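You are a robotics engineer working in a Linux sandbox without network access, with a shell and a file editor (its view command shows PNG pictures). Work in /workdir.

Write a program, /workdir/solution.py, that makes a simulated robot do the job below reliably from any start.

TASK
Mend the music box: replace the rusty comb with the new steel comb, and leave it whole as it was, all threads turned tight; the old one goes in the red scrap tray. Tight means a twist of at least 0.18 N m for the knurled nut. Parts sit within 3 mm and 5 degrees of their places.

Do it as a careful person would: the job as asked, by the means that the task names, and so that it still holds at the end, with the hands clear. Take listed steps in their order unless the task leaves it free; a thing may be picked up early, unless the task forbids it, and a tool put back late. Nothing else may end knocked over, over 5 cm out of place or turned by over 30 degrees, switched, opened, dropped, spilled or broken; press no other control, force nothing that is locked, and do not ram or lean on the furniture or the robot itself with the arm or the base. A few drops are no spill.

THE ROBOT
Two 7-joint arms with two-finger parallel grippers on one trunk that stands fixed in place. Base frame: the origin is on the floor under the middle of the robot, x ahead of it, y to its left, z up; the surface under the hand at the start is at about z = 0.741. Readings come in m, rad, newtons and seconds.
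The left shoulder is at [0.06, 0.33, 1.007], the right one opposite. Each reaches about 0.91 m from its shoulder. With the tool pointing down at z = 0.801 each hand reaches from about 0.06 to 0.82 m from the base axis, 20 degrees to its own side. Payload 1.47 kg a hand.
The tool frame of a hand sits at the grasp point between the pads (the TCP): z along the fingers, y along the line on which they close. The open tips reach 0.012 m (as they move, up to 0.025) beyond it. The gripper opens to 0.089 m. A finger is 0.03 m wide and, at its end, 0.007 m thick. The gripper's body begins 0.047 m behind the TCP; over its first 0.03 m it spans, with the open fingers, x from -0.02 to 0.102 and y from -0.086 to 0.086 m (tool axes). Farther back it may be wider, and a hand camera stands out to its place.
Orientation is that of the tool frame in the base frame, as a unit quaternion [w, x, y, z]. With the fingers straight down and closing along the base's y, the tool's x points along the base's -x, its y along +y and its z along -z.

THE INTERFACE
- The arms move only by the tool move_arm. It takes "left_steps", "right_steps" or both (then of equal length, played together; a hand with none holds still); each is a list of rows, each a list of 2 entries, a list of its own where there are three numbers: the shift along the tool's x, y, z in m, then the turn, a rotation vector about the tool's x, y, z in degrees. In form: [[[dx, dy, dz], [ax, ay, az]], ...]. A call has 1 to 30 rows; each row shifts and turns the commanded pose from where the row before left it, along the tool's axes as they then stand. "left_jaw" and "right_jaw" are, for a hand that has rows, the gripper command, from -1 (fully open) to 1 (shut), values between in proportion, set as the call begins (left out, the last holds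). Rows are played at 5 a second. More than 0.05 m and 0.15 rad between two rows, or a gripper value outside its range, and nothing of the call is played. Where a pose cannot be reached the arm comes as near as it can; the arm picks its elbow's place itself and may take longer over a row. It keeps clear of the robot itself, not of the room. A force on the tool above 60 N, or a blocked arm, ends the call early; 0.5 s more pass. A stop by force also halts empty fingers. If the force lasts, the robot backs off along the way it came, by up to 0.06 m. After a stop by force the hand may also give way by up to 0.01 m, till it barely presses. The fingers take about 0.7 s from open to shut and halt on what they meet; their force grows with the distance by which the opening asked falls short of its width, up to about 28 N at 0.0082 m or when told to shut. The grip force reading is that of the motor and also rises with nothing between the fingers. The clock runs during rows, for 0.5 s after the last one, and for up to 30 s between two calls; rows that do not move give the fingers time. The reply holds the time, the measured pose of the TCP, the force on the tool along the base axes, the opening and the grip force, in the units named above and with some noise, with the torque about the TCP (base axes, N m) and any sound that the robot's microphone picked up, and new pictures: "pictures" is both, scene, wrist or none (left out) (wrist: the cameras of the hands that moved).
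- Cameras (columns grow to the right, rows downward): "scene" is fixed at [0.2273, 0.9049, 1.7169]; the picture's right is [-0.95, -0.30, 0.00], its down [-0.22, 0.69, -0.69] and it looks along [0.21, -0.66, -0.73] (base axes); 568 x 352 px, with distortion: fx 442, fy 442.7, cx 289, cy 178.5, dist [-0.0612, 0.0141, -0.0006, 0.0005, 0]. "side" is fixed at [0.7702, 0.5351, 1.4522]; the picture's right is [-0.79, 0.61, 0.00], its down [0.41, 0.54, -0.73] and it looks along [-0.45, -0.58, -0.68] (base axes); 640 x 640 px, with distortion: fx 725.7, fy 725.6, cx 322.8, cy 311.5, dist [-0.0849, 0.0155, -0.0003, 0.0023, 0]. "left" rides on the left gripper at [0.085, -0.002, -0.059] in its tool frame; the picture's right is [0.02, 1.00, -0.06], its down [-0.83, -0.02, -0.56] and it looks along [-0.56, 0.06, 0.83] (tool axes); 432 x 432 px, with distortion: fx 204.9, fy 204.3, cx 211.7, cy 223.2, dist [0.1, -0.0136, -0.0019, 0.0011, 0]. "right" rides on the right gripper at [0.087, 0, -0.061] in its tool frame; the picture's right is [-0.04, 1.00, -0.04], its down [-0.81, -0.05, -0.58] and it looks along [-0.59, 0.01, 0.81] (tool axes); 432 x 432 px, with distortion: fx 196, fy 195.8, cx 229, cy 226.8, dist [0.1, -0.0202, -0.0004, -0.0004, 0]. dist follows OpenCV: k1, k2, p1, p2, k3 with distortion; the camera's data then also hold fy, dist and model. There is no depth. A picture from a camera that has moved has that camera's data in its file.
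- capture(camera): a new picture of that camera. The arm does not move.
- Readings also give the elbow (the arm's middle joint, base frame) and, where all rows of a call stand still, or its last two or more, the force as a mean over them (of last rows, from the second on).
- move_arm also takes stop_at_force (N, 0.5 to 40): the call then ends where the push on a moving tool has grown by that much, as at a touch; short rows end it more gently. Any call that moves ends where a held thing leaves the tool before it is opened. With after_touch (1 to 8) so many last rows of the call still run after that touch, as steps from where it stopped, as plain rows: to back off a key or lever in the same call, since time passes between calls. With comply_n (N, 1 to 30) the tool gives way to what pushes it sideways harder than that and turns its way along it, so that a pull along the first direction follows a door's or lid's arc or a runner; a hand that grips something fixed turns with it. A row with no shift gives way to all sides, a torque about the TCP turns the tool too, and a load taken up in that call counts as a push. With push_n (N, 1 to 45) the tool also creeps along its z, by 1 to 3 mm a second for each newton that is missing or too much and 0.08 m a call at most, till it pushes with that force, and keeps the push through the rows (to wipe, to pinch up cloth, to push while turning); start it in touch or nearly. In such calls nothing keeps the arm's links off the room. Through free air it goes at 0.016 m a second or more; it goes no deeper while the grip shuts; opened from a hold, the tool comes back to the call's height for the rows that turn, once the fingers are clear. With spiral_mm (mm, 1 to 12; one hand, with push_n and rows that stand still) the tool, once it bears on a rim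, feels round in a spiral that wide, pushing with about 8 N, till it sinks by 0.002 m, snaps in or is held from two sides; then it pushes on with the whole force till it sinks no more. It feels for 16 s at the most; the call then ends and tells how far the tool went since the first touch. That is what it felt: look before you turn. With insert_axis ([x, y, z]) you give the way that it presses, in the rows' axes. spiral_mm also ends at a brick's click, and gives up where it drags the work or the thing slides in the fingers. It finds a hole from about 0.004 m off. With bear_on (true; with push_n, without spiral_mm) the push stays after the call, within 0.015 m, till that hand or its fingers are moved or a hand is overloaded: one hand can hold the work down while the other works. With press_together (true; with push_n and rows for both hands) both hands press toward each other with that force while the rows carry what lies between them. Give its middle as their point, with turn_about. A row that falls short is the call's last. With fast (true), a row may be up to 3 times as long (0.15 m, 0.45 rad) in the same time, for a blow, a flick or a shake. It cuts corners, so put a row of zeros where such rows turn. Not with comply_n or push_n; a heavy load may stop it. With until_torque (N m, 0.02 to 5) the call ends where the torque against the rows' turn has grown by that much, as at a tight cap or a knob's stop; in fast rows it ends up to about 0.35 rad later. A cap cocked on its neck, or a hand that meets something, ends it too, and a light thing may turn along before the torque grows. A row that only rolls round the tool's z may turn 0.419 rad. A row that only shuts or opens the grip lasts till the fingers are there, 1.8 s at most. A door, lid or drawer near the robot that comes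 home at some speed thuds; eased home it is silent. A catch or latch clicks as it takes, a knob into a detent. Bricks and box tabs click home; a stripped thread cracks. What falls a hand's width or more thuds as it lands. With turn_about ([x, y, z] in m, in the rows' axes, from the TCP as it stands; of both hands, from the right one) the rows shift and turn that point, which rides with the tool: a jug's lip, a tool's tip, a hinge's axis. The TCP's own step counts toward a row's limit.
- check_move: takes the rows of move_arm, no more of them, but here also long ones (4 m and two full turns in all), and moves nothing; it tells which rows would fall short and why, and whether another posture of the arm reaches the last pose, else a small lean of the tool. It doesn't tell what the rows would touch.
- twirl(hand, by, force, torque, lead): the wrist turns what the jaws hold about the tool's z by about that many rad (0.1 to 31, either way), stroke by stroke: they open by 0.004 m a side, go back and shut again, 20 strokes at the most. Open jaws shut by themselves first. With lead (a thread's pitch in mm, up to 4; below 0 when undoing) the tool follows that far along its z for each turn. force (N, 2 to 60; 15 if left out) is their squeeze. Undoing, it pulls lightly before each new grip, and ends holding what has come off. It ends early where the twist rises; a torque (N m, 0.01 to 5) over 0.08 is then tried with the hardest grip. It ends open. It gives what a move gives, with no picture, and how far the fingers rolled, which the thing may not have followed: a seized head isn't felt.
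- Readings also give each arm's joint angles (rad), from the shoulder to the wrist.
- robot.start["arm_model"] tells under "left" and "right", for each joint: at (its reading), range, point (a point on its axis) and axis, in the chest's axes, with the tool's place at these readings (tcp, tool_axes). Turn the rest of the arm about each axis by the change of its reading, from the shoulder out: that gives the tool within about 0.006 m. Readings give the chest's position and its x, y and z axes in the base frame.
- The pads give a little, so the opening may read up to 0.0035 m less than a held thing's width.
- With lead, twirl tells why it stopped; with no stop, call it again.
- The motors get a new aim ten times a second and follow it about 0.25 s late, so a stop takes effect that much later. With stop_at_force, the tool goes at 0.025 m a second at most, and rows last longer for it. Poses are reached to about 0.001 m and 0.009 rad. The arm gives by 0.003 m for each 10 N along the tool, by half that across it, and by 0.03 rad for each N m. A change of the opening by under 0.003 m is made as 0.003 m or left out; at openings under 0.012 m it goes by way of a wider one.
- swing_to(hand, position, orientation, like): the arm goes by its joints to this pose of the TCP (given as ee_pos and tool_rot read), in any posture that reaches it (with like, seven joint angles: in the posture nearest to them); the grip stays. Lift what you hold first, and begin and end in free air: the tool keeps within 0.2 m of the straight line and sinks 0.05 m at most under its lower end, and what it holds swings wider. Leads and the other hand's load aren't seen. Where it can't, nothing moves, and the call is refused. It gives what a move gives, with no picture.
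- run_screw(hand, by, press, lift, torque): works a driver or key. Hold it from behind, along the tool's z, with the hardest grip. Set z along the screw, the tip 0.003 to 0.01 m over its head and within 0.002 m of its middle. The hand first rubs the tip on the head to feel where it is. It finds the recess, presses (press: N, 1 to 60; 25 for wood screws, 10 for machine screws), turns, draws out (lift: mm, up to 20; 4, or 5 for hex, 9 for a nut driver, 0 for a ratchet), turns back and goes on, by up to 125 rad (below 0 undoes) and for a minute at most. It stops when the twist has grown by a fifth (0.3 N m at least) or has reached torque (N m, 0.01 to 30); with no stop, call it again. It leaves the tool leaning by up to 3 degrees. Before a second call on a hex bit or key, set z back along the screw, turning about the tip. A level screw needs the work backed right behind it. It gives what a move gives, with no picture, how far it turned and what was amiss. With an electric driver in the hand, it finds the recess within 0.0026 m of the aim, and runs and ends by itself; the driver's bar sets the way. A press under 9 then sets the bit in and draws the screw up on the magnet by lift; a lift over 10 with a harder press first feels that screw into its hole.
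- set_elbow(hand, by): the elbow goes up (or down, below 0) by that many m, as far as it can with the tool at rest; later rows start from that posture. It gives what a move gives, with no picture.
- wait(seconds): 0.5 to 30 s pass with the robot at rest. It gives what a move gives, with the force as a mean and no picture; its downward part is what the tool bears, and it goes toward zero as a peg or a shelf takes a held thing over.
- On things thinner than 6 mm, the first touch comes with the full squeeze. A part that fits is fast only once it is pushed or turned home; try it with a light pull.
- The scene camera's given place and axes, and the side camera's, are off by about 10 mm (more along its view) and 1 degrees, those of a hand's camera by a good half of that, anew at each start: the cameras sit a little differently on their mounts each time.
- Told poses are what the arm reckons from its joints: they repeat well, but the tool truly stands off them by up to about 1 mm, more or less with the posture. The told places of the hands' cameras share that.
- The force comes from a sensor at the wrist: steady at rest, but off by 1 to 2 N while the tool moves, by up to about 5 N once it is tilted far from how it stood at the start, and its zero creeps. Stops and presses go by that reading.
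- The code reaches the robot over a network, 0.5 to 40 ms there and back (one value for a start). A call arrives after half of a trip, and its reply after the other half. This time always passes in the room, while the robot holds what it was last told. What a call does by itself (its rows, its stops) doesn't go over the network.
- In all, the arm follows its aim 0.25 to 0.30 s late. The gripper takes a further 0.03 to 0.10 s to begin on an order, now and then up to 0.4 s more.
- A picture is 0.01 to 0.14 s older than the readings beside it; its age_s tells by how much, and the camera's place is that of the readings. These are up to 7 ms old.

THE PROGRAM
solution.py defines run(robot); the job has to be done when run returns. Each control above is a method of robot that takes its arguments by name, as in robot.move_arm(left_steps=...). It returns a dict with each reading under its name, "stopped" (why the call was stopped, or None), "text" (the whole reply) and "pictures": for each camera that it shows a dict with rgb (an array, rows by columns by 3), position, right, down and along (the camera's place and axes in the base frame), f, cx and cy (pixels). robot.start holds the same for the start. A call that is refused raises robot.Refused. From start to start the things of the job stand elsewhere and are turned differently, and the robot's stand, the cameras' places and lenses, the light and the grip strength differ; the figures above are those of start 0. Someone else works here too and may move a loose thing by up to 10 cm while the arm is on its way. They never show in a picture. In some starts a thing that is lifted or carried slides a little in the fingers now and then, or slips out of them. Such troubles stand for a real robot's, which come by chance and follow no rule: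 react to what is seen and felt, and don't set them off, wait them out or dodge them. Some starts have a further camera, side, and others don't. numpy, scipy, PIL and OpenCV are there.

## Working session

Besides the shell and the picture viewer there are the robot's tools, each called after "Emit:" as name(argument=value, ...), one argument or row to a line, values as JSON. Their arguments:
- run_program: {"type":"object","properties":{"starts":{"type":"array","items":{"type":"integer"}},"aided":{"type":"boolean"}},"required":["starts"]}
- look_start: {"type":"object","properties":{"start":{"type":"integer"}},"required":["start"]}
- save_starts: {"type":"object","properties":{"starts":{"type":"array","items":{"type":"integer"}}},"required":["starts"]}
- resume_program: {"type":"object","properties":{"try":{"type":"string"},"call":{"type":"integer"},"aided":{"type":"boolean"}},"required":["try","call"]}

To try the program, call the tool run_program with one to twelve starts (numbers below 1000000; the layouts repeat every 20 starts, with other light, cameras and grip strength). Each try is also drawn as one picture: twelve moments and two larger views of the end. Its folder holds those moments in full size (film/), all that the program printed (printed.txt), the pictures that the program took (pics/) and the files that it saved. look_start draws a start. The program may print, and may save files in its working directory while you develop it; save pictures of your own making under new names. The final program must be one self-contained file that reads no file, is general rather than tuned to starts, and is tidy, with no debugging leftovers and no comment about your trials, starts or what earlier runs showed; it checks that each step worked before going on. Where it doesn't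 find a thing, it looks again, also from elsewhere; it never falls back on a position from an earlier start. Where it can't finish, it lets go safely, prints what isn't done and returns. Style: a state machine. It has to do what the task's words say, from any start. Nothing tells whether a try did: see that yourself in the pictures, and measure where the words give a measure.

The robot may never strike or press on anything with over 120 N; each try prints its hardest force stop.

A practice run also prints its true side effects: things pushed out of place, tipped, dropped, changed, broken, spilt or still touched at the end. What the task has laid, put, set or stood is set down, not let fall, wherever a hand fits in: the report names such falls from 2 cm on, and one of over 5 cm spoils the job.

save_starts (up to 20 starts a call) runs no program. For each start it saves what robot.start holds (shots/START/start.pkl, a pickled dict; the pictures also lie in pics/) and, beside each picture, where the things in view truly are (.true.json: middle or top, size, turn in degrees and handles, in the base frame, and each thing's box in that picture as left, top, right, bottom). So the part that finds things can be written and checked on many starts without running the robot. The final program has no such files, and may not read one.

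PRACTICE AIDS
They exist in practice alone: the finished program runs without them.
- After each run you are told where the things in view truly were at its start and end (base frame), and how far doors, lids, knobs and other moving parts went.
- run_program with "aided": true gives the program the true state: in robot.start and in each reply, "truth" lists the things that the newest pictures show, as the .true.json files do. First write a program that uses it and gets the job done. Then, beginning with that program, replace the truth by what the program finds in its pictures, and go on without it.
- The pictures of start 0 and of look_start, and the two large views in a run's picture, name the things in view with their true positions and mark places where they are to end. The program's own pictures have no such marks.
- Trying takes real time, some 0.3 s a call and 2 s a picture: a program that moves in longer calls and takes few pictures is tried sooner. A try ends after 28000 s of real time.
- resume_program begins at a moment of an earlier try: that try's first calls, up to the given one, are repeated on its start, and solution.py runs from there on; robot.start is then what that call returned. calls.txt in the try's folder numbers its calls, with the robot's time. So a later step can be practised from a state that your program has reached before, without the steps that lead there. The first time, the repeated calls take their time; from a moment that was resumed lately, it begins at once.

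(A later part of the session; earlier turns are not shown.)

```bash
cd /workdir; ls -R runs/002_start0; cut -c1-170 runs/002_start0/printed.txt | head -70; head -5 runs/002_start0/calls.txt | cut -c1-300
cat > mont.py <<'EOF'
import sys,cv2,numpy as np
def mont(ims,out,cols,scale=1):
    ims=[cv2.resize(i,None,fx=scale,fy=scale,interpolation=cv2.INTER_CUBIC if scale>1 else cv2.INTER_AREA) if scale!=1 else i for i in ims]
    h=max(i.shape[0] for i in ims); w=max(i.shape[1] for i in ims)
    rows=(len(ims)+cols-1)//cols
    M=np.zeros((rows*h,cols*w,3),np.uint8)
    for k,i in enumerate(ims): M[k//cols*h:k//cols*h+i.shape[0],k%cols*w:k%cols*w+i.shape[1]]=i
    cv2.imwrite(out,M)
if __name__=='__main__':
    ims=[]
    for f in sys.argv[4:]:
        i=cv2.imread(f); cv2.putText(i,f.split('/')[-1][:-4],(2,12),0,0.4,(255,255,255),1); ims.append(i)
    mont(ims,sys.argv[1],int(sys.argv[2]),float(sys.argv[3]))
EOF
python3 mont.py v/a.png 3 1.5 $(ls runs/002_start0/pics/*left.png | tail -5)
```

```text
runs/002_start0:
calls.txt
film
film.png
pics
printed.txt
solution.py

runs/002_start0/film:
00_0s.png
01_5s.png
02_13s.png
03_20s.png
04_25s.png
05_31s.png
06_37s.png
07_42s.png
08_49s.png
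09_55s.png
10_60s.png
11_61s.png

runs/002_start0/pics:
000_left.json
000_left.png
000_right.json
000_right.png
000_scene.json
000_scene.png
000_side.json
000_side.png
002_left.json
002_left.png
003_left.json
003_left.png
005_left.json
005_left.png
006_left.json
006_left.png
008_left.json
008_left.png
/workdir/runs/002_start0 ['Refused', 'start']
[{'name': 'cylinder music box', 'centre': [0.435, 0.052, 0.787], 'size': [0.276, 0.159, 0.092], 'yaw': -74.0, 'tilt': 0, 'foot_top_z': [0.741, 0.833]}, {'name': 'steel co
 t 2.2 p [ 0.3488 -0.3495  1.0501] rv [ 0.11 -0.11  0.  ] F [0.1, 0.1, 0.0] T [-0.02, 0.01, 0.0] w 0.0888 0.1 stop None
 t 4.0 p [0.4058 0.0443 0.9699] rv [ 0.   -0.11 15.98] F [0.2, 0.2, -0.3] T [-0.02, 0.01, -0.01] w 0.0888 0.1 stop None
t: 4.0
left_ee_pos: [0.4058, 0.0443, 0.9699]
left_tool_rot: [0.001, -0.139, 0.99, 0.0]
left_contact_force: [0.2, 0.2, -0.3]
left_ft_torque: [-0.02, 0.01, -0.01]
left_grip_width: 0.0888
left_grasp_force: 0.1
left_joint angles: [1.353, -0.087, -0.642, 2.112, -0.061, 1.1, -2.122]
left_elbow: [0.094, 0.321, 1.303]
right_ee_pos: [0.349, -0.3496, 1.0504]
right_tool_rot: [0.0, 0.001, 1.0, 0.0]
right_contact_force: [0.1, 0.0, 0.1]
right_ft_torque: [0.0, 0.01, -0.01]
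right_grip_width: 0.0888
right_grasp_force: 0.0
right_joint angles: [0.86, -0.864, -0.609, 2.346, -0.45, 1.562, -2.702]
right_elbow: [-0.0451, -0.4971, 1.2301]
left joints allow a turn about the tool's z of: [0.873, -5.061]
chest position: [-0.0001, -0.0, 1.007]
chest axes: [[1.0, -0.0001, 0.0], [0.0001, 1.0, -0.0001], [0.0, 0.0001, 1.0]]
dict_keys(['stopped', 'text', 't', 'left_ee_pos', 'left_tool_rot', 'left_contact_force', 'left_ft_torque', 'left_grip_width', 'left_grasp_force', 'left_joint angles', 'le
 t 5.2 p [0.4044 0.0429 0.8893] rv [ 0.    0.   15.87] F [0.0, 0.0, 0.0] T [0.01, -0.02, 0.0] w 0.0888 0.1 stop None
 t 10.2 p [0.4053 0.0438 0.8891] rv [ -0.25  -0.12 -73.74] F [0.1, -0.1, -0.1] T [0.02, -0.01, -0.01] w 0.0396 0.1 stop None
[-0.731, 0.878, 1.655, 2.173, -0.935, 1.253, -3.061]
 t 13.2 p [0.4048 0.0438 0.8886] rv [ 0.34 -0.11 16.21] F [0.2, -0.1, -0.3] T [0.01, 0.02, 0.0] w 0.0176 0.1 stop None
 t 16.1 p [0.4051 0.0432 0.8904] rv [  0.13   0.13 106.1 ] F [-0.1, -0.3, -0.1] T [0.03, -0.02, 0.0] w 0.0176 0.0 stop None
[-0.67, 0.15, 1.386, 2.238, -0.188, 0.885, -0.456]
 t 19.5 p [0.4514 0.2999 0.8999] rv [-0.34  0.   -0.57] F [-0.1, -0.2, -0.2] T [0.04, -0.03, 0.01] w 0.0176 0.0 stop None
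jaw 1.0 t 21.1 p [0.4503 0.3008 0.7743] rv [0.11 0.   0.11] F [0.0, -0.3, 0.0] T [0.05, -0.02, 0.0] w 0.0 22.3 stop None
  touch t 23.1 p [0.4502 0.3011 0.765 ] rv [ 0.23 -0.11  0.11] F [0.2, 0.0, 0.3] T [0.01, 0.02, 0.0] w 0.0 22.0 stop stopped in row 7 (left hand): the force on the tool c
  still t 24.2 p [0.4501 0.301  0.765 ] rv [ 0.23 -0.11  0.11] F [0.2, 0.0, 0.1] T [0.01, 0.03, 0.0] w 0.0 22.7 stop None
jaw 0.8 t 25.0 p [0.4501 0.2997 0.7751] rv [ 0.23 -0.23  0.11] F [0.0, -0.2, -0.2] T [0.02, -0.01, 0.0] w 0.01 0.2 stop None
  touch t 26.9 p [0.4501 0.3006 0.7655] rv [0.23 0.11 0.11] F [-0.1, 0.7, 0.8] T [-0.04, 0.0, 0.01] w 0.008 0.1 stop stopped in row 6 (left hand): the force on the tool c
  still t 28.1 p [0.4501 0.3005 0.7656] rv [0.23 0.11 0.11] F [0.2, 0.0, 0.1] T [0.01, 0.0, 0.0] w 0.0096 0.1 stop None
jaw 0.6 t 29.4 p [0.4501 0.2994 0.7747] rv [-0.34 -0.11  0.11] F [0.1, 0.0, -0.2] T [0.0, 0.02, -0.01] w 0.0176 0.0 stop None
  touch t 31.3 p [0.4501 0.2991 0.7658] rv [-0.34  0.    0.11] F [0.0, -0.2, 0.0] T [0.03, -0.01, 0.0] w 0.0176 0.0 stop stopped in row 7 (left hand): the force on the to
  still t 32.5 p [0.45   0.2991 0.7658] rv [-0.34 -0.11  0.11] F [0.1, -0.1, 0.0] T [0.02, 0.0, 0.0] w 0.0176 0.2 stop None
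jaw 0.5 t 33.8 p [0.4495 0.3002 0.7753] rv [ 0.23  0.11 -0.34] F [-0.1, -0.3, -0.1] T [0.04, -0.02, 0.0] w 0.0228 0.1 stop None
  touch t 35.7 p [0.4498 0.3002 0.7657] rv [ 0.11  0.11 -0.34] F [0.0, 0.0, 0.2] T [0.01, -0.02, 0.0] w 0.0228 0.0 stop stopped in row 7 (left hand): the force on the too
  still t 36.9 p [0.4498 0.3002 0.7657] rv [ 0.23  0.11 -0.34] F [-0.2, 0.0, 0.0] T [0.01, -0.04, 0.0] w 0.0228 0.0 stop None
jaw 0.4 t 38.3 p [0.4499 0.3003 0.7751] rv [0.23 0.11 0.11] F [0.0, -0.1, -0.4] T [0.03, -0.01, 0.0] w 0.0268 0.0 stop None
  touch t 40.2 p [0.4502 0.2997 0.7657] rv [0.11 0.11 0.11] F [0.1, -0.2, 0.2] T [0.04, 0.0, 0.0] w 0.0268 0.1 stop stopped in row 7 (left hand): the force on the tool ch
  still t 41.4 p [0.4501 0.2997 0.7657] rv [0.23 0.11 0.11] F [0.2, -0.1, 0.1] T [0.01, 0.01, 0.01] w 0.0268 0.1 stop None
jaw 0.2 t 42.2 p [0.4497 0.3006 0.775 ] rv [-0.34  0.    0.11] F [0.1, -0.1, -0.1] T [0.01, 0.0, -0.01] w 0.0356 0.1 stop None
  touch t 44.1 p [0.45   0.3001 0.7652] rv [-0.34  0.    0.11] F [0.4, 0.1, 0.3] T [-0.02, 0.03, 0.0] w 0.0356 0.1 stop stopped in row 7 (left hand): the force on the too
  still t 45.3 p [0.4498 0.3    0.7652] rv [-0.34  0.    0.11] F [0.2, 0.1, 0.5] T [0.01, 0.02, 0.0] w 0.0356 0.4 stop None
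jaw 0.0 t 46.6 p [0.4502 0.3005 0.7753] rv [0.23 0.   0.11] F [0.2, -0.2, -0.4] T [0.03, 0.03, 0.0] w 0.0448 0.0 stop None
  touch t 48.6 p [0.4505 0.2997 0.7642] rv [0.11 0.   0.11] F [0.0, 0.1, 0.0] T [-0.01, -0.01, 0.01] w 0.0448 0.1 stop stopped in row 7 (left hand): the force on the tool
  still t 49.8 p [0.4505 0.2998 0.7643] rv [0.23 0.   0.11] F [-0.1, 0.0, 0.0] T [0.0, -0.02, 0.0] w 0.0448 0.1 stop None
jaw -0.5 t 51.1 p [0.4495 0.3004 0.7751] rv [-0.34 -0.23  0.11] F [0.2, 0.1, -0.5] T [0.0, 0.03, -0.01] w 0.0668 0.1 stop None
  touch t 53.5 p [0.4495 0.3001 0.7605] rv [-0.34 -0.23  0.11] F [0.4, -0.4, 0.3] T [0.03, 0.04, 0.0] w 0.0668 0.1 stop stopped in row 9 (left hand): the force on the too
  still t 54.7 p [0.4494 0.3001 0.7605] rv [-0.34 -0.23  0.11] F [0.6, -0.3, 0.3] T [0.04, 0.04, -0.01] w 0.0668 0.1 stop None
jaw -1.0 t 55.5 p [0.45   0.3007 0.7754] rv [ 0.23  0.   -0.34] F [0.2, -0.1, -0.4] T [0.01, 0.02, -0.01] w 0.0888 0.0 stop None
  touch t 58.6 p [0.4506 0.3001 0.7529] rv [ 0.11  0.   -0.34] F [0.3, 0.4, 0.3] T [-0.06, 0.03, 0.01] w 0.0888 0.5 stop stopped in row 13 (left hand): the force on the t
  still t 59.8 p [0.4506 0.3001 0.7529] rv [ 0.11  0.   -0.34] F [0.5, 0.3, 0.1] T [-0.05, 0.03, 0.01] w 0.0888 0.1 stop None
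t: 59.8
left_ee_pos: [0.4506, 0.3001, 0.7529]
left_tool_rot: [0.0, 0.003, 1.0, 0.001]
left_contact_force: [0.5, 0.3, 0.1]
left_mean force: [0.4, 0.38, 0.24]
left_ft_torque: [-0.05, 0.03, 0.01]
left_grip_width: 0.0888
left_grasp_force: 0.1
left_joint angles: [-1.321, 0.895, 1.339, 2.429, -1.227, 0.942, -2.236]
left_elbow: [0.1677, 0.546, 1.181]
right_ee_pos: [0.3492, -0.3497, 1.0503]
1 2.2 s move_arm
2 4.0 s move_arm
3 5.2 s move_arm
4 10.2 s move_arm
5 13.2 s move_arm
```

View /workdir/v/a.png

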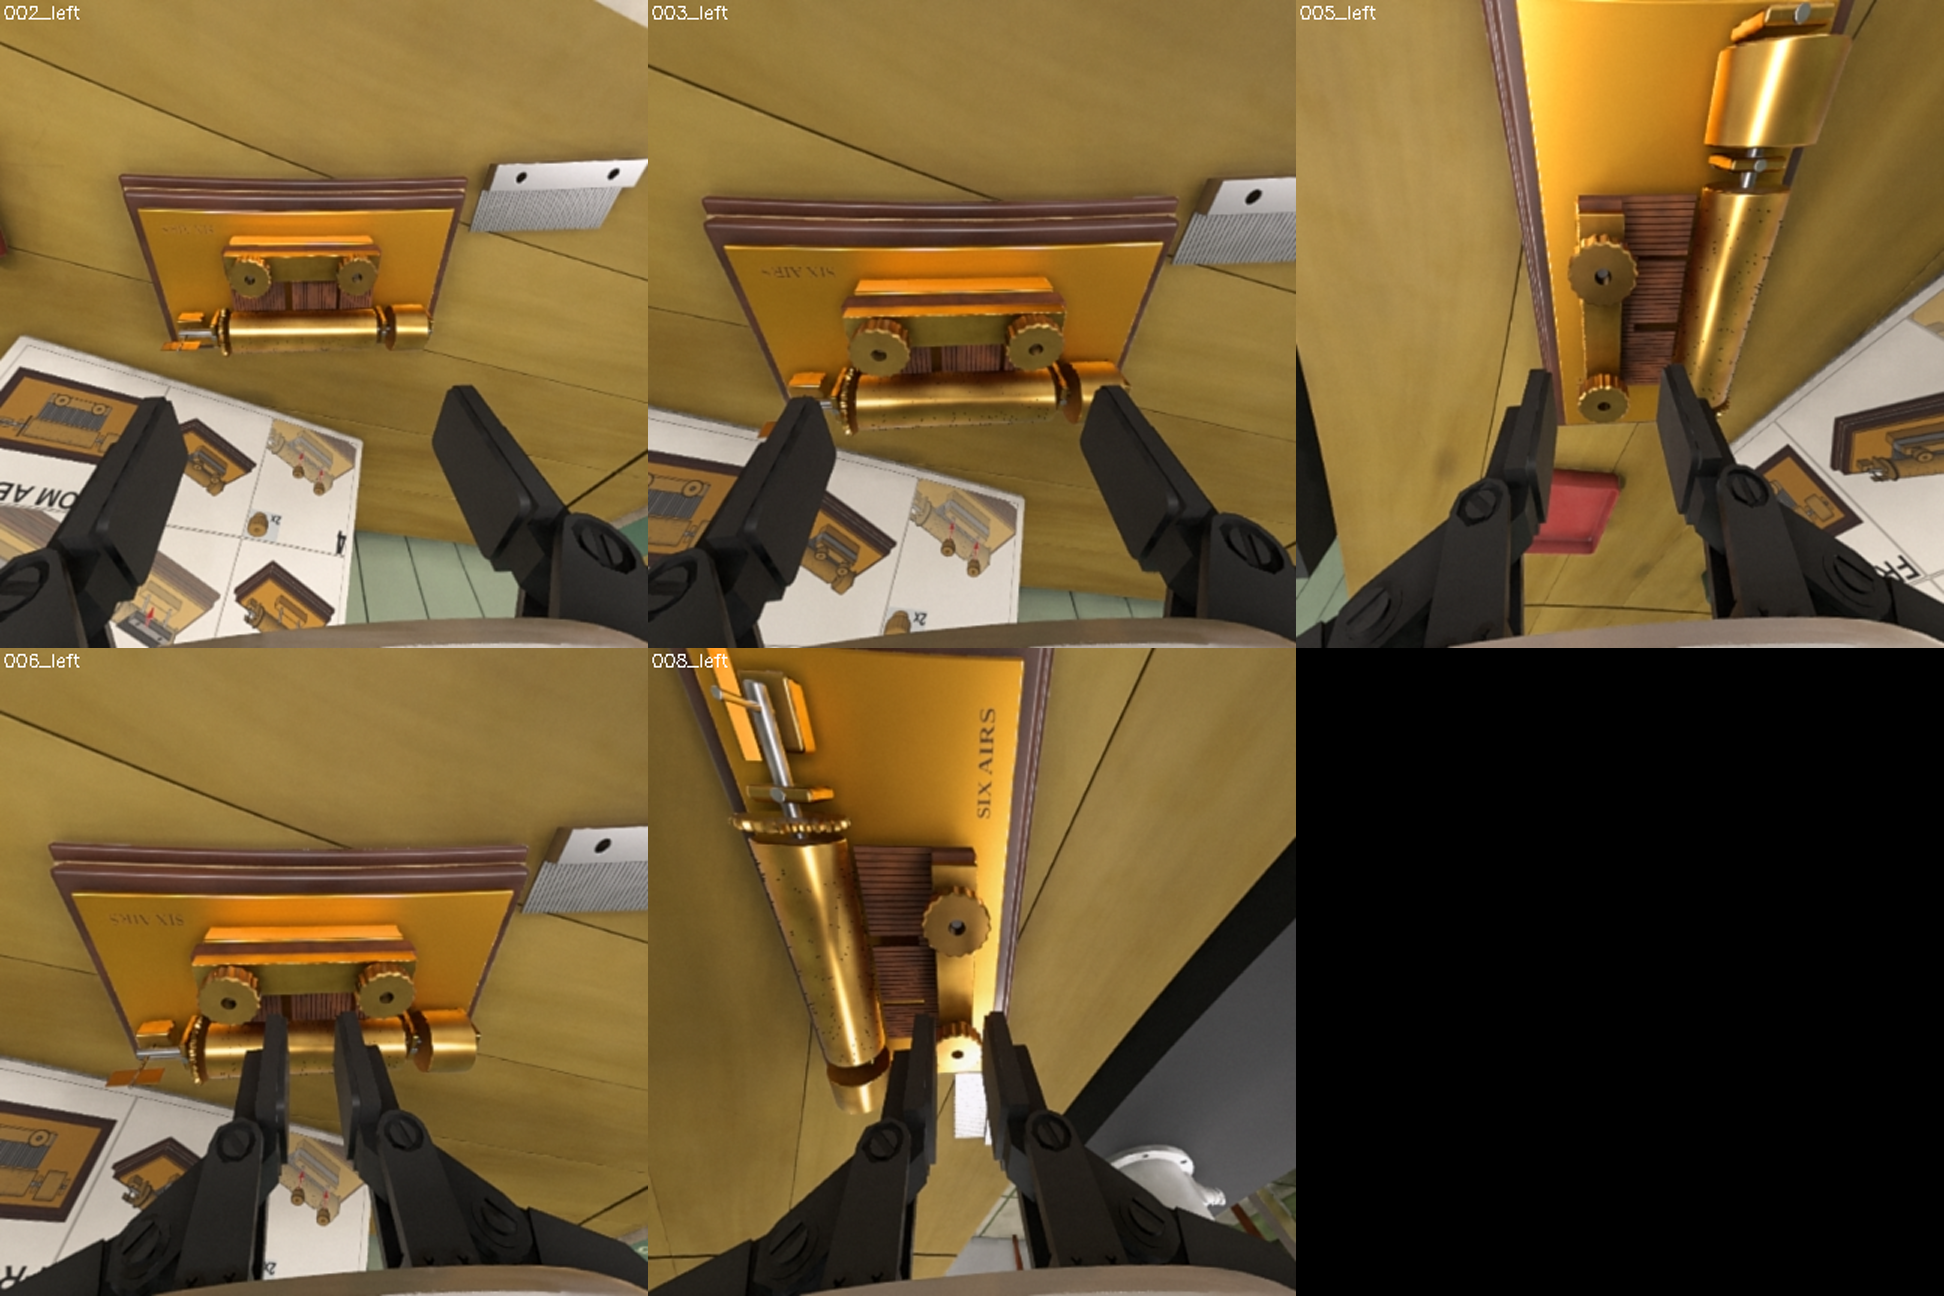

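```bash
cd /workdir; cat > dev0.py <<'EOF'
import numpy as np, pickle, os, time
from scipy.spatial.transform import Rotation as Rot
np.set_printoptions(precision=4,suppress=True,linewidth=200)
def down(yaw):
    c,s=np.cos(yaw),np.sin(yaw)
    return np.array([[c,-s,0],[s,c,0],[0,0,1]])@np.diag([-1.,1,-1])
class Arm:
    def __init__(s,robot,name):
        s.r=robot; s.n=name; s.last=robot.start; s.cp=s.p; s.cR=s.R
    def get(s,k): return s.last[s.n+'_'+k]
    @property
    def p(s): return np.array(s.get('ee_pos'))
    @property
    def R(s):
        q=s.get('tool_rot'); return Rot.from_quat([q[1],q[2],q[3],q[0]]).as_matrix()
    def sync(s): s.cp=s.p; s.cR=s.R
    def rows(s,p,R,step=0.03,turn=0.14):
        p0,R0=s.cp,s.cR
        rv=Rot.from_matrix(R0.T@R).as_rotvec()
        n=int(max(1,np.ceil(np.linalg.norm(p-p0)/step),np.ceil(np.linalg.norm(rv)/turn)))
        out=[];Rk=R0
        for k in range(n):
            out.append([list(map(float,Rk.T@(p-p0)/n)),list(map(float,np.degrees(rv/n)))])
            Rk=Rk@Rot.from_rotvec(rv/n).as_matrix()
        return out
    def play(s,rows,jaw=None,**kw):
        if jaw is not None: kw[s.n+'_jaw']=float(jaw)
        s.last=s.r.move_arm(**{s.n+'_steps':rows},**kw); return s.last
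    def go(s,p,R=None,step=0.03,**kw):
        p=np.array(p,float); R=s.cR if R is None else R
        rows=s.rows(p,R,step)
        while len(rows)>30:
            s.play(rows[:30]); rows=rows[30:]
        r=s.play(rows,**kw)
        p0=s.cp; s.cp=p; s.cR=R
        if r['stopped']:
            d=(p-p0)/np.linalg.norm(p-p0); s.cp=p0+d*(d@(s.p-p0))
        return r
    def by(s,d,**kw): return s.go(s.cp+d,**kw)
    def still(s,n=1,**kw): return s.play([[[0,0,0],[0,0,0]]]*n,**kw)
    def twirl(s,**kw):
        s.last=s.r.twirl(hand=s.n,**kw); return s.last
    def extra(s): return [l for l in s.last['text'].split('\n') if not l.startswith(('left_','right_','chest','t:'))]
    def show(s,tag=''):
        print(tag,'t',s.last['t'],'p',s.p,'e',((s.p-s.cp)*1e3).round(1),'er',np.degrees(Rot.from_matrix(s.R@s.cR.T).as_rotvec()).round(1),'F',s.get('contact_force'),'T',s.get('ft_torque'),'w',s.get('grip_width'),s.get('grasp_force'),'j7',s.get('joint angles')[6],'stop',(s.last['stopped'] or '')[:90])
def things(r,name): return [t for t in r['truth'] if t['name']==name]
def jaw_for(w): return float(np.clip(1-2*w/0.089,-1,1))
EOF
cat > solution.py <<'EOF'
import sys,os
sys.path.insert(0,'/workdir')
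from dev0 import *
def run(robot):
    L=Arm(robot,'left'); Rr=Arm(robot,'right')
    st=robot.start
    nuts=things(st,'knurled nut'); box=things(st,'cylinder music box')[0]
    a,b=[np.array(n['centre']) for n in nuts]
    mid=(a+b)/2; yaw=np.radians(box['yaw']+90)
    Rr.go([0.35,-0.35,1.05]); Rr.show()
    L.go(mid+[0,0,0.14],down(yaw)); L.show(); L.still(3); L.show('still')
    for k,n in enumerate((a,b)):
        L.go(n+[0,0,0.07],down(yaw+np.pi/2),jaw=jaw_for(0.04)); L.show('over'); L.still(3); L.show('still')
        L.go(n+[0,0,0.0245-0.003],step=0.01); L.show('down'); L.still(3,pictures='wrist'); L.show('still')
        L.still(3,jaw=jaw_for(0.024),pictures='wrist'); L.show('grip')
        for i in range(6):
            L.twirl(by=-6.28,force=20,lead=-1.0); L.show('twirl'); print(L.extra())
            r=robot.capture(camera='left'); print([ (t['centre'],t['yaw'],t['tilt']) for t in things(r,'knurled nut')],[ (t['centre'],t['yaw']) for t in things(r,'cylinder music box')])
            if L.get('grasp_force')>5: break
        L.sync()
        L.by([0,0,0.04],step=0.005,pictures='both'); L.show('lift')
        print([ (t['centre'],t['yaw'],t['tilt']) for t in things(L.last,'knurled nut')])
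        L.go([0.30,-0.05-0.07*k,0.9],down(np.pi/2)); L.show()
        L.go([0.30,-0.05-0.07*k,0.79]); L.show()
        L.go([0.30,-0.05-0.07*k,0.76],step=0.002,stop_at_force=3); L.show('set')
        L.still(2,jaw=jaw_for(0.045)); L.by([0,0,0.05],pictures='wrist'); L.by([0,0,0.1]); L.show()
    L.go(mid+[0,0,0.05],down(yaw+np.pi/2),jaw=jaw_for(0.03),pictures='both'); L.show()
    print(L.last['truth'])
EOF
```

```text
(no output)
```

Emit:
run_program(
  starts=[0],
  aided=true,
)

```text
start 0: the program ran to its end; ended at 218 s after 42 calls; force stops 0; side effects: none; picture: runs/003_start0/film.png
truly, at the start (base frame, m): cylinder music box middle [0.435, 0.052, 0.787], turned -74.0 degrees; steel comb middle [0.318, 0.243, 0.747], turned -75.0 degrees; brass clamp bar middle [0.405, 0.044, 0.815], turned -74.0 degrees; knurled nut middle [0.395, 0.078, 0.829], turned 66.0 degrees; knurled nut middle [0.415, 0.009, 0.83], turned -101.0 degrees; rusty comb middle [0.421, 0.048, 0.803], turned -74.0 degrees; red scrap tray top [0.442, -0.266, 0.745], turned -87.0 degrees; red scrap tray middle [0.442, -0.266, 0.751], turned -87.0 degrees; leaflet middle [0.713, -0.015, 0.87], turned -103.0 degrees
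truly, at the end (base frame, m): cylinder music box middle [0.435, 0.052, 0.787], turned -74.0 degrees; steel comb middle [0.318, 0.243, 0.747], turned -75.0 degrees; brass clamp bar middle [0.405, 0.043, 0.815], turned -74.0 degrees; knurled nut middle [0.322, 0.015, 0.749], turned -84.0 degrees; knurled nut middle [0.415, 0.009, 0.83], turned -101.0 degrees; rusty comb middle [0.421, 0.048, 0.803], turned -74.0 degrees; red scrap tray top [0.442, -0.266, 0.745], turned -87.0 degrees; red scrap tray middle [0.442, -0.266, 0.751], turned -87.0 degrees; leaflet middle [0.713, -0.015, 0.87], turned -103.0 degrees
0.4, 0.1] T [0.07, 0.04, 0.0] w 0.0 22.6 j7 3.063 stop the jaws are shut, and hold nothing
['fingers rolled: 0.0', 'strokes: 0', 'stopped: the jaws are shut, and hold nothing']
[([0.322, 0.015, 0.749], -84.0, 180), ([0.415, 0.009, 0.83], -101.0, 0)] [([0.435, 0.052, 0.787], -74.0)]
lift t 205.8 p [ 0.3688 -0.0024  0.9636] e [ 0.4  0.  -0.5] er [0. 0. 0.] F [0.0, -0.2, -0.1] T [0.04, -0.01, 0.0] w 0.0 22.7 j7 3.054 stop 
[([0.322, 0.015, 0.749], -84.0, 180), ([0.415, 0.009, 0.83], -101.0, 0)]
 t 206.6 p [ 0.3679 -0.0036  0.9629] e [ 67.9 116.4  62.9] er [  0.3   0.3 -88.1] F [0.6, -0.6, 0.0] T [0.1, 0.07, 0.0] w 0.0 22.8 j7 3.056 stop 
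 t 207.4 p [ 0.3673 -0.0039  0.9516] e [ 67.3 116.1 161.6] er [  0.4   0.6 -88.1] F [0.6, -0.3, 0.2] T [0.05, 0.08, 0.0] w 0.0 22.8 j7 3.061 stop 
set t 212.0 p [ 0.3646 -0.0029  0.9214] e [ 64.6 117.1 161.4] er [  0.9   1.6 -89.1] F [0.2, -0.3, -0.3] T [0.06, 0.01, 0.01] w 0.0 22.8 j7 3.058 stop 
 t 217.3 p [ 0.3658 -0.007   1.0713] e [ 65.8 113.  161.3] er [  0.5   1.3 -88.7] F [0.3, -0.4, -0.4] T [0.07, 0.03, -0.01] w 0.0452 0.2 j7 3.063 stop 
 t 218.3 p [ 0.3737 -0.011   1.069 ] e [-31.3 -54.5 189.5] er [   0.3    1.6 -104.2] F [0.4, -0.3, -0.3] T [0.06, 0.05, 0.01] w 0.03 0.1 j7 3.06 stop 
[{'name': 'cylinder music box', 'centre': [0.435, 0.052, 0.787], 'size': [0.276, 0.159, 0.092], 'yaw': -74.0, 'tilt': 0, 'foot_top_z': [0.741, 0.833]}, {'name': 'steel comb', 'centre': [0.318, 0.243, 0.747], 'size': [0.117, 0.054, 0.013], 'yaw': -75.0, 'tilt': 0, 'foot_top_z': [0.741, 0.754]}, {'name': 'brass clamp bar', 'centre': [0.405, 0.043, 0.815], 'size': [0.11, 0.019, 0.01], 'yaw': -74.0, 'tilt': 0, 'foot_top_z': [0.81, 0.819]}, {'name': 'knurled nut', 'centre': [0.322, 0.015, 0.749], 'size': [0.028, 0.028, 0.017], 'yaw': -84.0, 'tilt': 180, 'foot_top_z': [0.741, 0.758]}, {'name': 'knurled nut', 'centre': [0.415, 0.009, 0.83], 'size': [0.028, 0.028, 0.017], 'yaw': -101.0, 'tilt': 0, 'foot_top_z': [0.821, 0.838]}, {'name': 'rusty comb', 'centre': [0.421, 0.048, 0.803], 'size': [0.117, 0.054, 0.013], 'yaw': -74.0, 'tilt': 0, 'foot_top_z': [0.797, 0.81]}, {'name': 'red scrap tray', 'top': [0.442, -0.266, 0.745], 'size': [0.14, 0.103], 'yaw': -87.0}, {'name': 'red scrap tray', 'centre': [0.442, -0.266, 0.751], 'size': [0.149, 0.113, 0.021], 'yaw': -87.0, 'tilt': 0, 'foot_top_z': [0.741, 0.762]}, {'name': 'leaflet', 'centre': [0.713, -0.015, 0.87], 'size': [0.411, 0.188, 0.259],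 'yaw': -103.0, 'tilt': 0, 'foot_top_z': [0.741, 1.0]}]
```

```bash
cd /workdir; cut -c1-230 runs/003_start0/printed.txt | head -42; ls runs/003_start0/pics/*.png | tr '\n' ' '
```

```text
 t 2.2 p [ 0.3488 -0.3495  1.0501] e [-1.2  0.5  0.1] er [ 0.  -0.1 -0. ] F [0.1, 0.1, 0.0] T [-0.02, 0.01, 0.0] w 0.0888 0.1 j7 -2.702 stop 
 t 4.0 p [0.4058 0.0443 0.9699] e [0.8 0.8 0.4] er [ 0.  -0.1 -0. ] F [0.2, 0.2, -0.3] T [-0.02, 0.01, -0.01] w 0.0888 0.1 j7 -2.122 stop 
still t 5.2 p [0.4055 0.0441 0.9697] e [0.5 0.6 0.2] er [-0.1 -0.1 -0.1] F [0.0, 0.1, -0.2] T [-0.03, -0.01, 0.0] w 0.0888 0.0 j7 -2.126 stop 
over t 8.2 p [0.3954 0.0784 0.8988] e [ 0.4  0.4 -0.2] er [0.  0.  0.1] F [0.3, -0.1, 0.0] T [0.02, 0.03, 0.0] w 0.0396 0.0 j7 -0.6 stop 
still t 9.3 p [0.3952 0.0783 0.8988] e [ 0.2  0.3 -0.2] er [0. 0. 0.] F [0.3, 0.0, 0.1] T [0.01, 0.03, 0.0] w 0.0396 0.0 j7 -0.602 stop 
down t 10.9 p [0.3954 0.0783 0.85  ] e [ 0.4  0.3 -0.5] er [-0.1  0.1  0. ] F [0.1, -0.3, -0.1] T [0.06, 0.01, 0.0] w 0.0396 0.0 j7 -0.656 stop 
still t 12.1 p [0.3953 0.0782 0.8503] e [ 0.3  0.2 -0.2] er [0. 0. 0.] F [0.0, -0.4, 0.1] T [0.07, 0.0, 0.0] w 0.0396 0.1 j7 -0.656 stop 
grip t 13.7 p [0.3944 0.0779 0.8504] e [-0.6 -0.1 -0.1] er [0. 0. 0.] F [-2.6, -0.6, 0.7] T [0.02, -0.04, 0.02] w 0.0272 18.3 j7 -0.654 stop 
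twirl t 37.8 p [0.3945 0.0785 0.8516] e [-0.5  0.5  1.1] er [  0.3  -0.2 179.8] F [0.1, -0.1, -0.1] T [0.03, 0.0, 0.0] w 0.0412 0.0 j7 2.489 stop 
['fingers rolled: -6.283', 'strokes: 3']
[([0.395, 0.078, 0.83], 65.0, 0), ([0.415, 0.009, 0.83], -101.0, 0)] [([0.435, 0.052, 0.787], -74.0)]
twirl t 69.9 p [0.3944 0.0789 0.8526] e [-0.6  0.9  2.1] er [  0.5   0.1 179.6] F [0.3, 0.0, -0.6] T [0.0, 0.03, 0.0] w 0.0412 0.0 j7 2.484 stop 
['fingers rolled: -6.283', 'strokes: 3']
[([0.395, 0.078, 0.831], 65.0, 0), ([0.415, 0.009, 0.83], -101.0, 0)] [([0.435, 0.052, 0.787], -74.0)]
twirl t 102.4 p [0.3942 0.0782 0.8537] e [-0.8  0.2  3.2] er [ -0.5  -0.3 179.1] F [0.3, 0.1, -0.2] T [-0.01, 0.04, 0.01] w 0.0408 0.1 j7 2.489 stop 
['fingers rolled: -6.283', 'strokes: 3']
[([0.395, 0.078, 0.832], 63.0, 0), ([0.415, 0.009, 0.83], -101.0, 0)] [([0.435, 0.052, 0.787], -74.0)]
twirl t 134.9 p [0.3943 0.0787 0.8545] e [-0.7  0.7  4. ] er [  0.6  -0.4 179. ] F [0.4, -0.2, -0.3] T [0.04, 0.05, 0.0] w 0.0408 0.1 j7 2.478 stop 
['fingers rolled: -6.283', 'strokes: 3']
[([0.395, 0.078, 0.834], 62.0, 0), ([0.415, 0.009, 0.83], -101.0, 0)] [([0.435, 0.052, 0.787], -74.0)]
twirl t 167.0 p [0.3946 0.0775 0.8555] e [-0.4 -0.5  5. ] er [ -0.3  -0.  179. ] F [0.1, 0.0, -0.2] T [0.01, 0.0, 0.01] w 0.0408 0.0 j7 2.482 stop 
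['fingers rolled: -6.283', 'strokes: 3']
[([0.394, 0.078, 0.835], 61.0, 0), ([0.415, 0.009, 0.83], -101.0, 0)] [([0.435, 0.052, 0.787], -74.0)]
twirl t 184.2 p [0.3936 0.0794 0.861 ] e [-1.4  1.4 10.5] er [   0.2    0.3 -171.1] F [0.3, -0.2, -0.7] T [0.04, 0.03, 0.0] w 0.0268 28.2 j7 2.649 stop it has come off its thread and is still held
['fingers rolled: -3.316', 'strokes: 2', 'stopped: it has come off its thread and is still held']
[([0.395, 0.078, 0.84], -109.0, 0), ([0.415, 0.009, 0.83], -101.0, 0)] [([0.435, 0.052, 0.787], -74.0)]
lift t 186.6 p [0.3939 0.0791 0.9005] e [ 0.3 -0.3 -0.5] er [0. 0. 0.] F [0.1, -0.2, -0.8] T [0.04, 0.0, 0.0] w 0.0268 28.1 j7 2.63 stop 
[([0.395, 0.078, 0.88], -109.0, 0), ([0.415, 0.009, 0.83], -101.0, 0)]
 t 189.2 p [0.3562 0.0269 0.8995] e [56.2 76.9 -0.5] er [ -0.2   0.2 -92.5] F [0.4, -0.2, -0.3] T [0.04, 0.04, 0.01] w 0.0268 27.8 j7 3.058 stop 
 t 190.6 p [0.3561 0.0267 0.7974] e [56.1 76.7  7.4] er [  0.7   0.2 -92.3] F [-5.7, 0.6, 16.8] T [0.37, 0.01, 0.13] w 0.0268 28.2 j7 3.056 stop 
set t 191.6 p [0.3558 0.0268 0.7976] e [55.8 76.8  0. ] er [  0.3   0.1 -92.5] F [-1.0, 0.2, 2.7] T [0.1, 0.0, 0.04] w 0.0268 27.8 j7 3.051 stop stopped in row 2 (left hand): the force on the tool changed by as much as was asked; 
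 t 195.2 p [0.3565 0.0271 0.9475] e [56.5 77.1 -0.1] er [  0.4  -0.  -92.4] F [0.2, 0.0, 0.0] T [0.01, 0.02, 0.0] w 0.0448 0.1 j7 3.061 stop 
over t 196.2 p [ 0.3699 -0.0025  0.9345] e [-45.1 -11.5  34.5] er [   0.2    0.3 -104.6] F [0.4, -0.6, 0.0] T [0.08, 0.05, 0.0] w 0.04 0.0 j7 3.06 stop 
still t 197.4 p [ 0.3698 -0.0025  0.9349] e [-45.2 -11.5  34.9] er [   0.2    0.3 -104.6] F [0.5, -0.4, -0.1] T [0.05, 0.06, 0.0] w 0.04 0.1 j7 3.058 stop 
down t 198.4 p [ 0.3684 -0.0023  0.9241] e [-46.6 -11.3  72.6] er [   0.2    0.3 -104.6] F [0.4, -0.4, 0.2] T [0.07, 0.05, 0.01] w 0.04 0.1 j7 3.063 stop 
still t 199.6 p [ 0.3684 -0.0024  0.9241] e [-46.6 -11.4  72.6] er [   0.2    0.3 -104.6] F [0.4, -0.4, 0.3] T [0.07, 0.05, 0.0] w 0.04 0.0 j7 3.063 stop 
grip t 201.0 p [ 0.3684 -0.0024  0.9241] e [-46.6 -11.4  72.6] er [   0.2    0.3 -104.6] F [0.4, -0.4, 0.2] T [0.06, 0.04, 0.0] w 0.024 0.1 j7 3.063 stop 
twirl t 203.4 p [ 0.3684 -0.0024  0.9241] e [-46.6 -11.4  72.6] er [   0.2    0.3 -104.6] F [0.4, -0.4, 0.1] T [0.07, 0.04, 0.0] w 0.0 22.6 j7 3.063 stop the jaws are shut, and hold nothing
['fingers rolled: 0.0', 'strokes: 0', 'stopped: the jaws are shut, and hold nothing']
[([0.322, 0.015, 0.749], -84.0, 180), ([0.415, 0.009, 0.83], -101.0, 0)] [([0.435, 0.052, 0.787], -74.0)]
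lift t 205.8 p [ 0.3688 -0.0024  0.9636] e [ 0.4  0.  -0.5] er [0. 0. 0.] F [0.0, -0.2, -0.1] T [0.04, -0.01, 0.0] w 0.0 22.7 j7 3.054 stop 
[([0.322, 0.015, 0.749], -84.0, 180), ([0.415, 0.009, 0.83], -101.0, 0)]
runs/003_start0/pics/000_left.png runs/003_start0/pics/000_right.png runs/003_start0/pics/000_scene.png runs/003_start0/pics/000_side.png runs/003_start0/pics/009_left.png runs/003_start0/pics/010_left.png runs/003_start0/pics/013_left.png runs/003_start0/pics/016_left.png runs/003_start0/pics/019_left.png runs/003_start0/pics/022_left.png runs/003_start0/pics/025_left.png runs/003_start0/pics/028_left.png runs/003_start0/pics/029_left.png runs/003_start0/pics/029_scene.png runs/003_start0/pics/034_left.png runs/003_start0/pics/040_left.png runs/003_start0/pics/041_left.png runs/003_start0/pics/043_left.png runs/003_start0/pics/044_left.png runs/003_start0/pics/044_scene.png runs/003_start0/pics/049_left.png runs/003_start0/pics/052_left.png runs/003_start0/pics/052_scene.png 
```

```bash
cd /workdir; P=runs/003_start0/pics; python3 mont.py v/a.png 3 1.5 $P/009_left.png $P/010_left.png $P/013_left.png $P/028_left.png $P/029_left.png $P/052_left.png
```

```text
(no output)
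```

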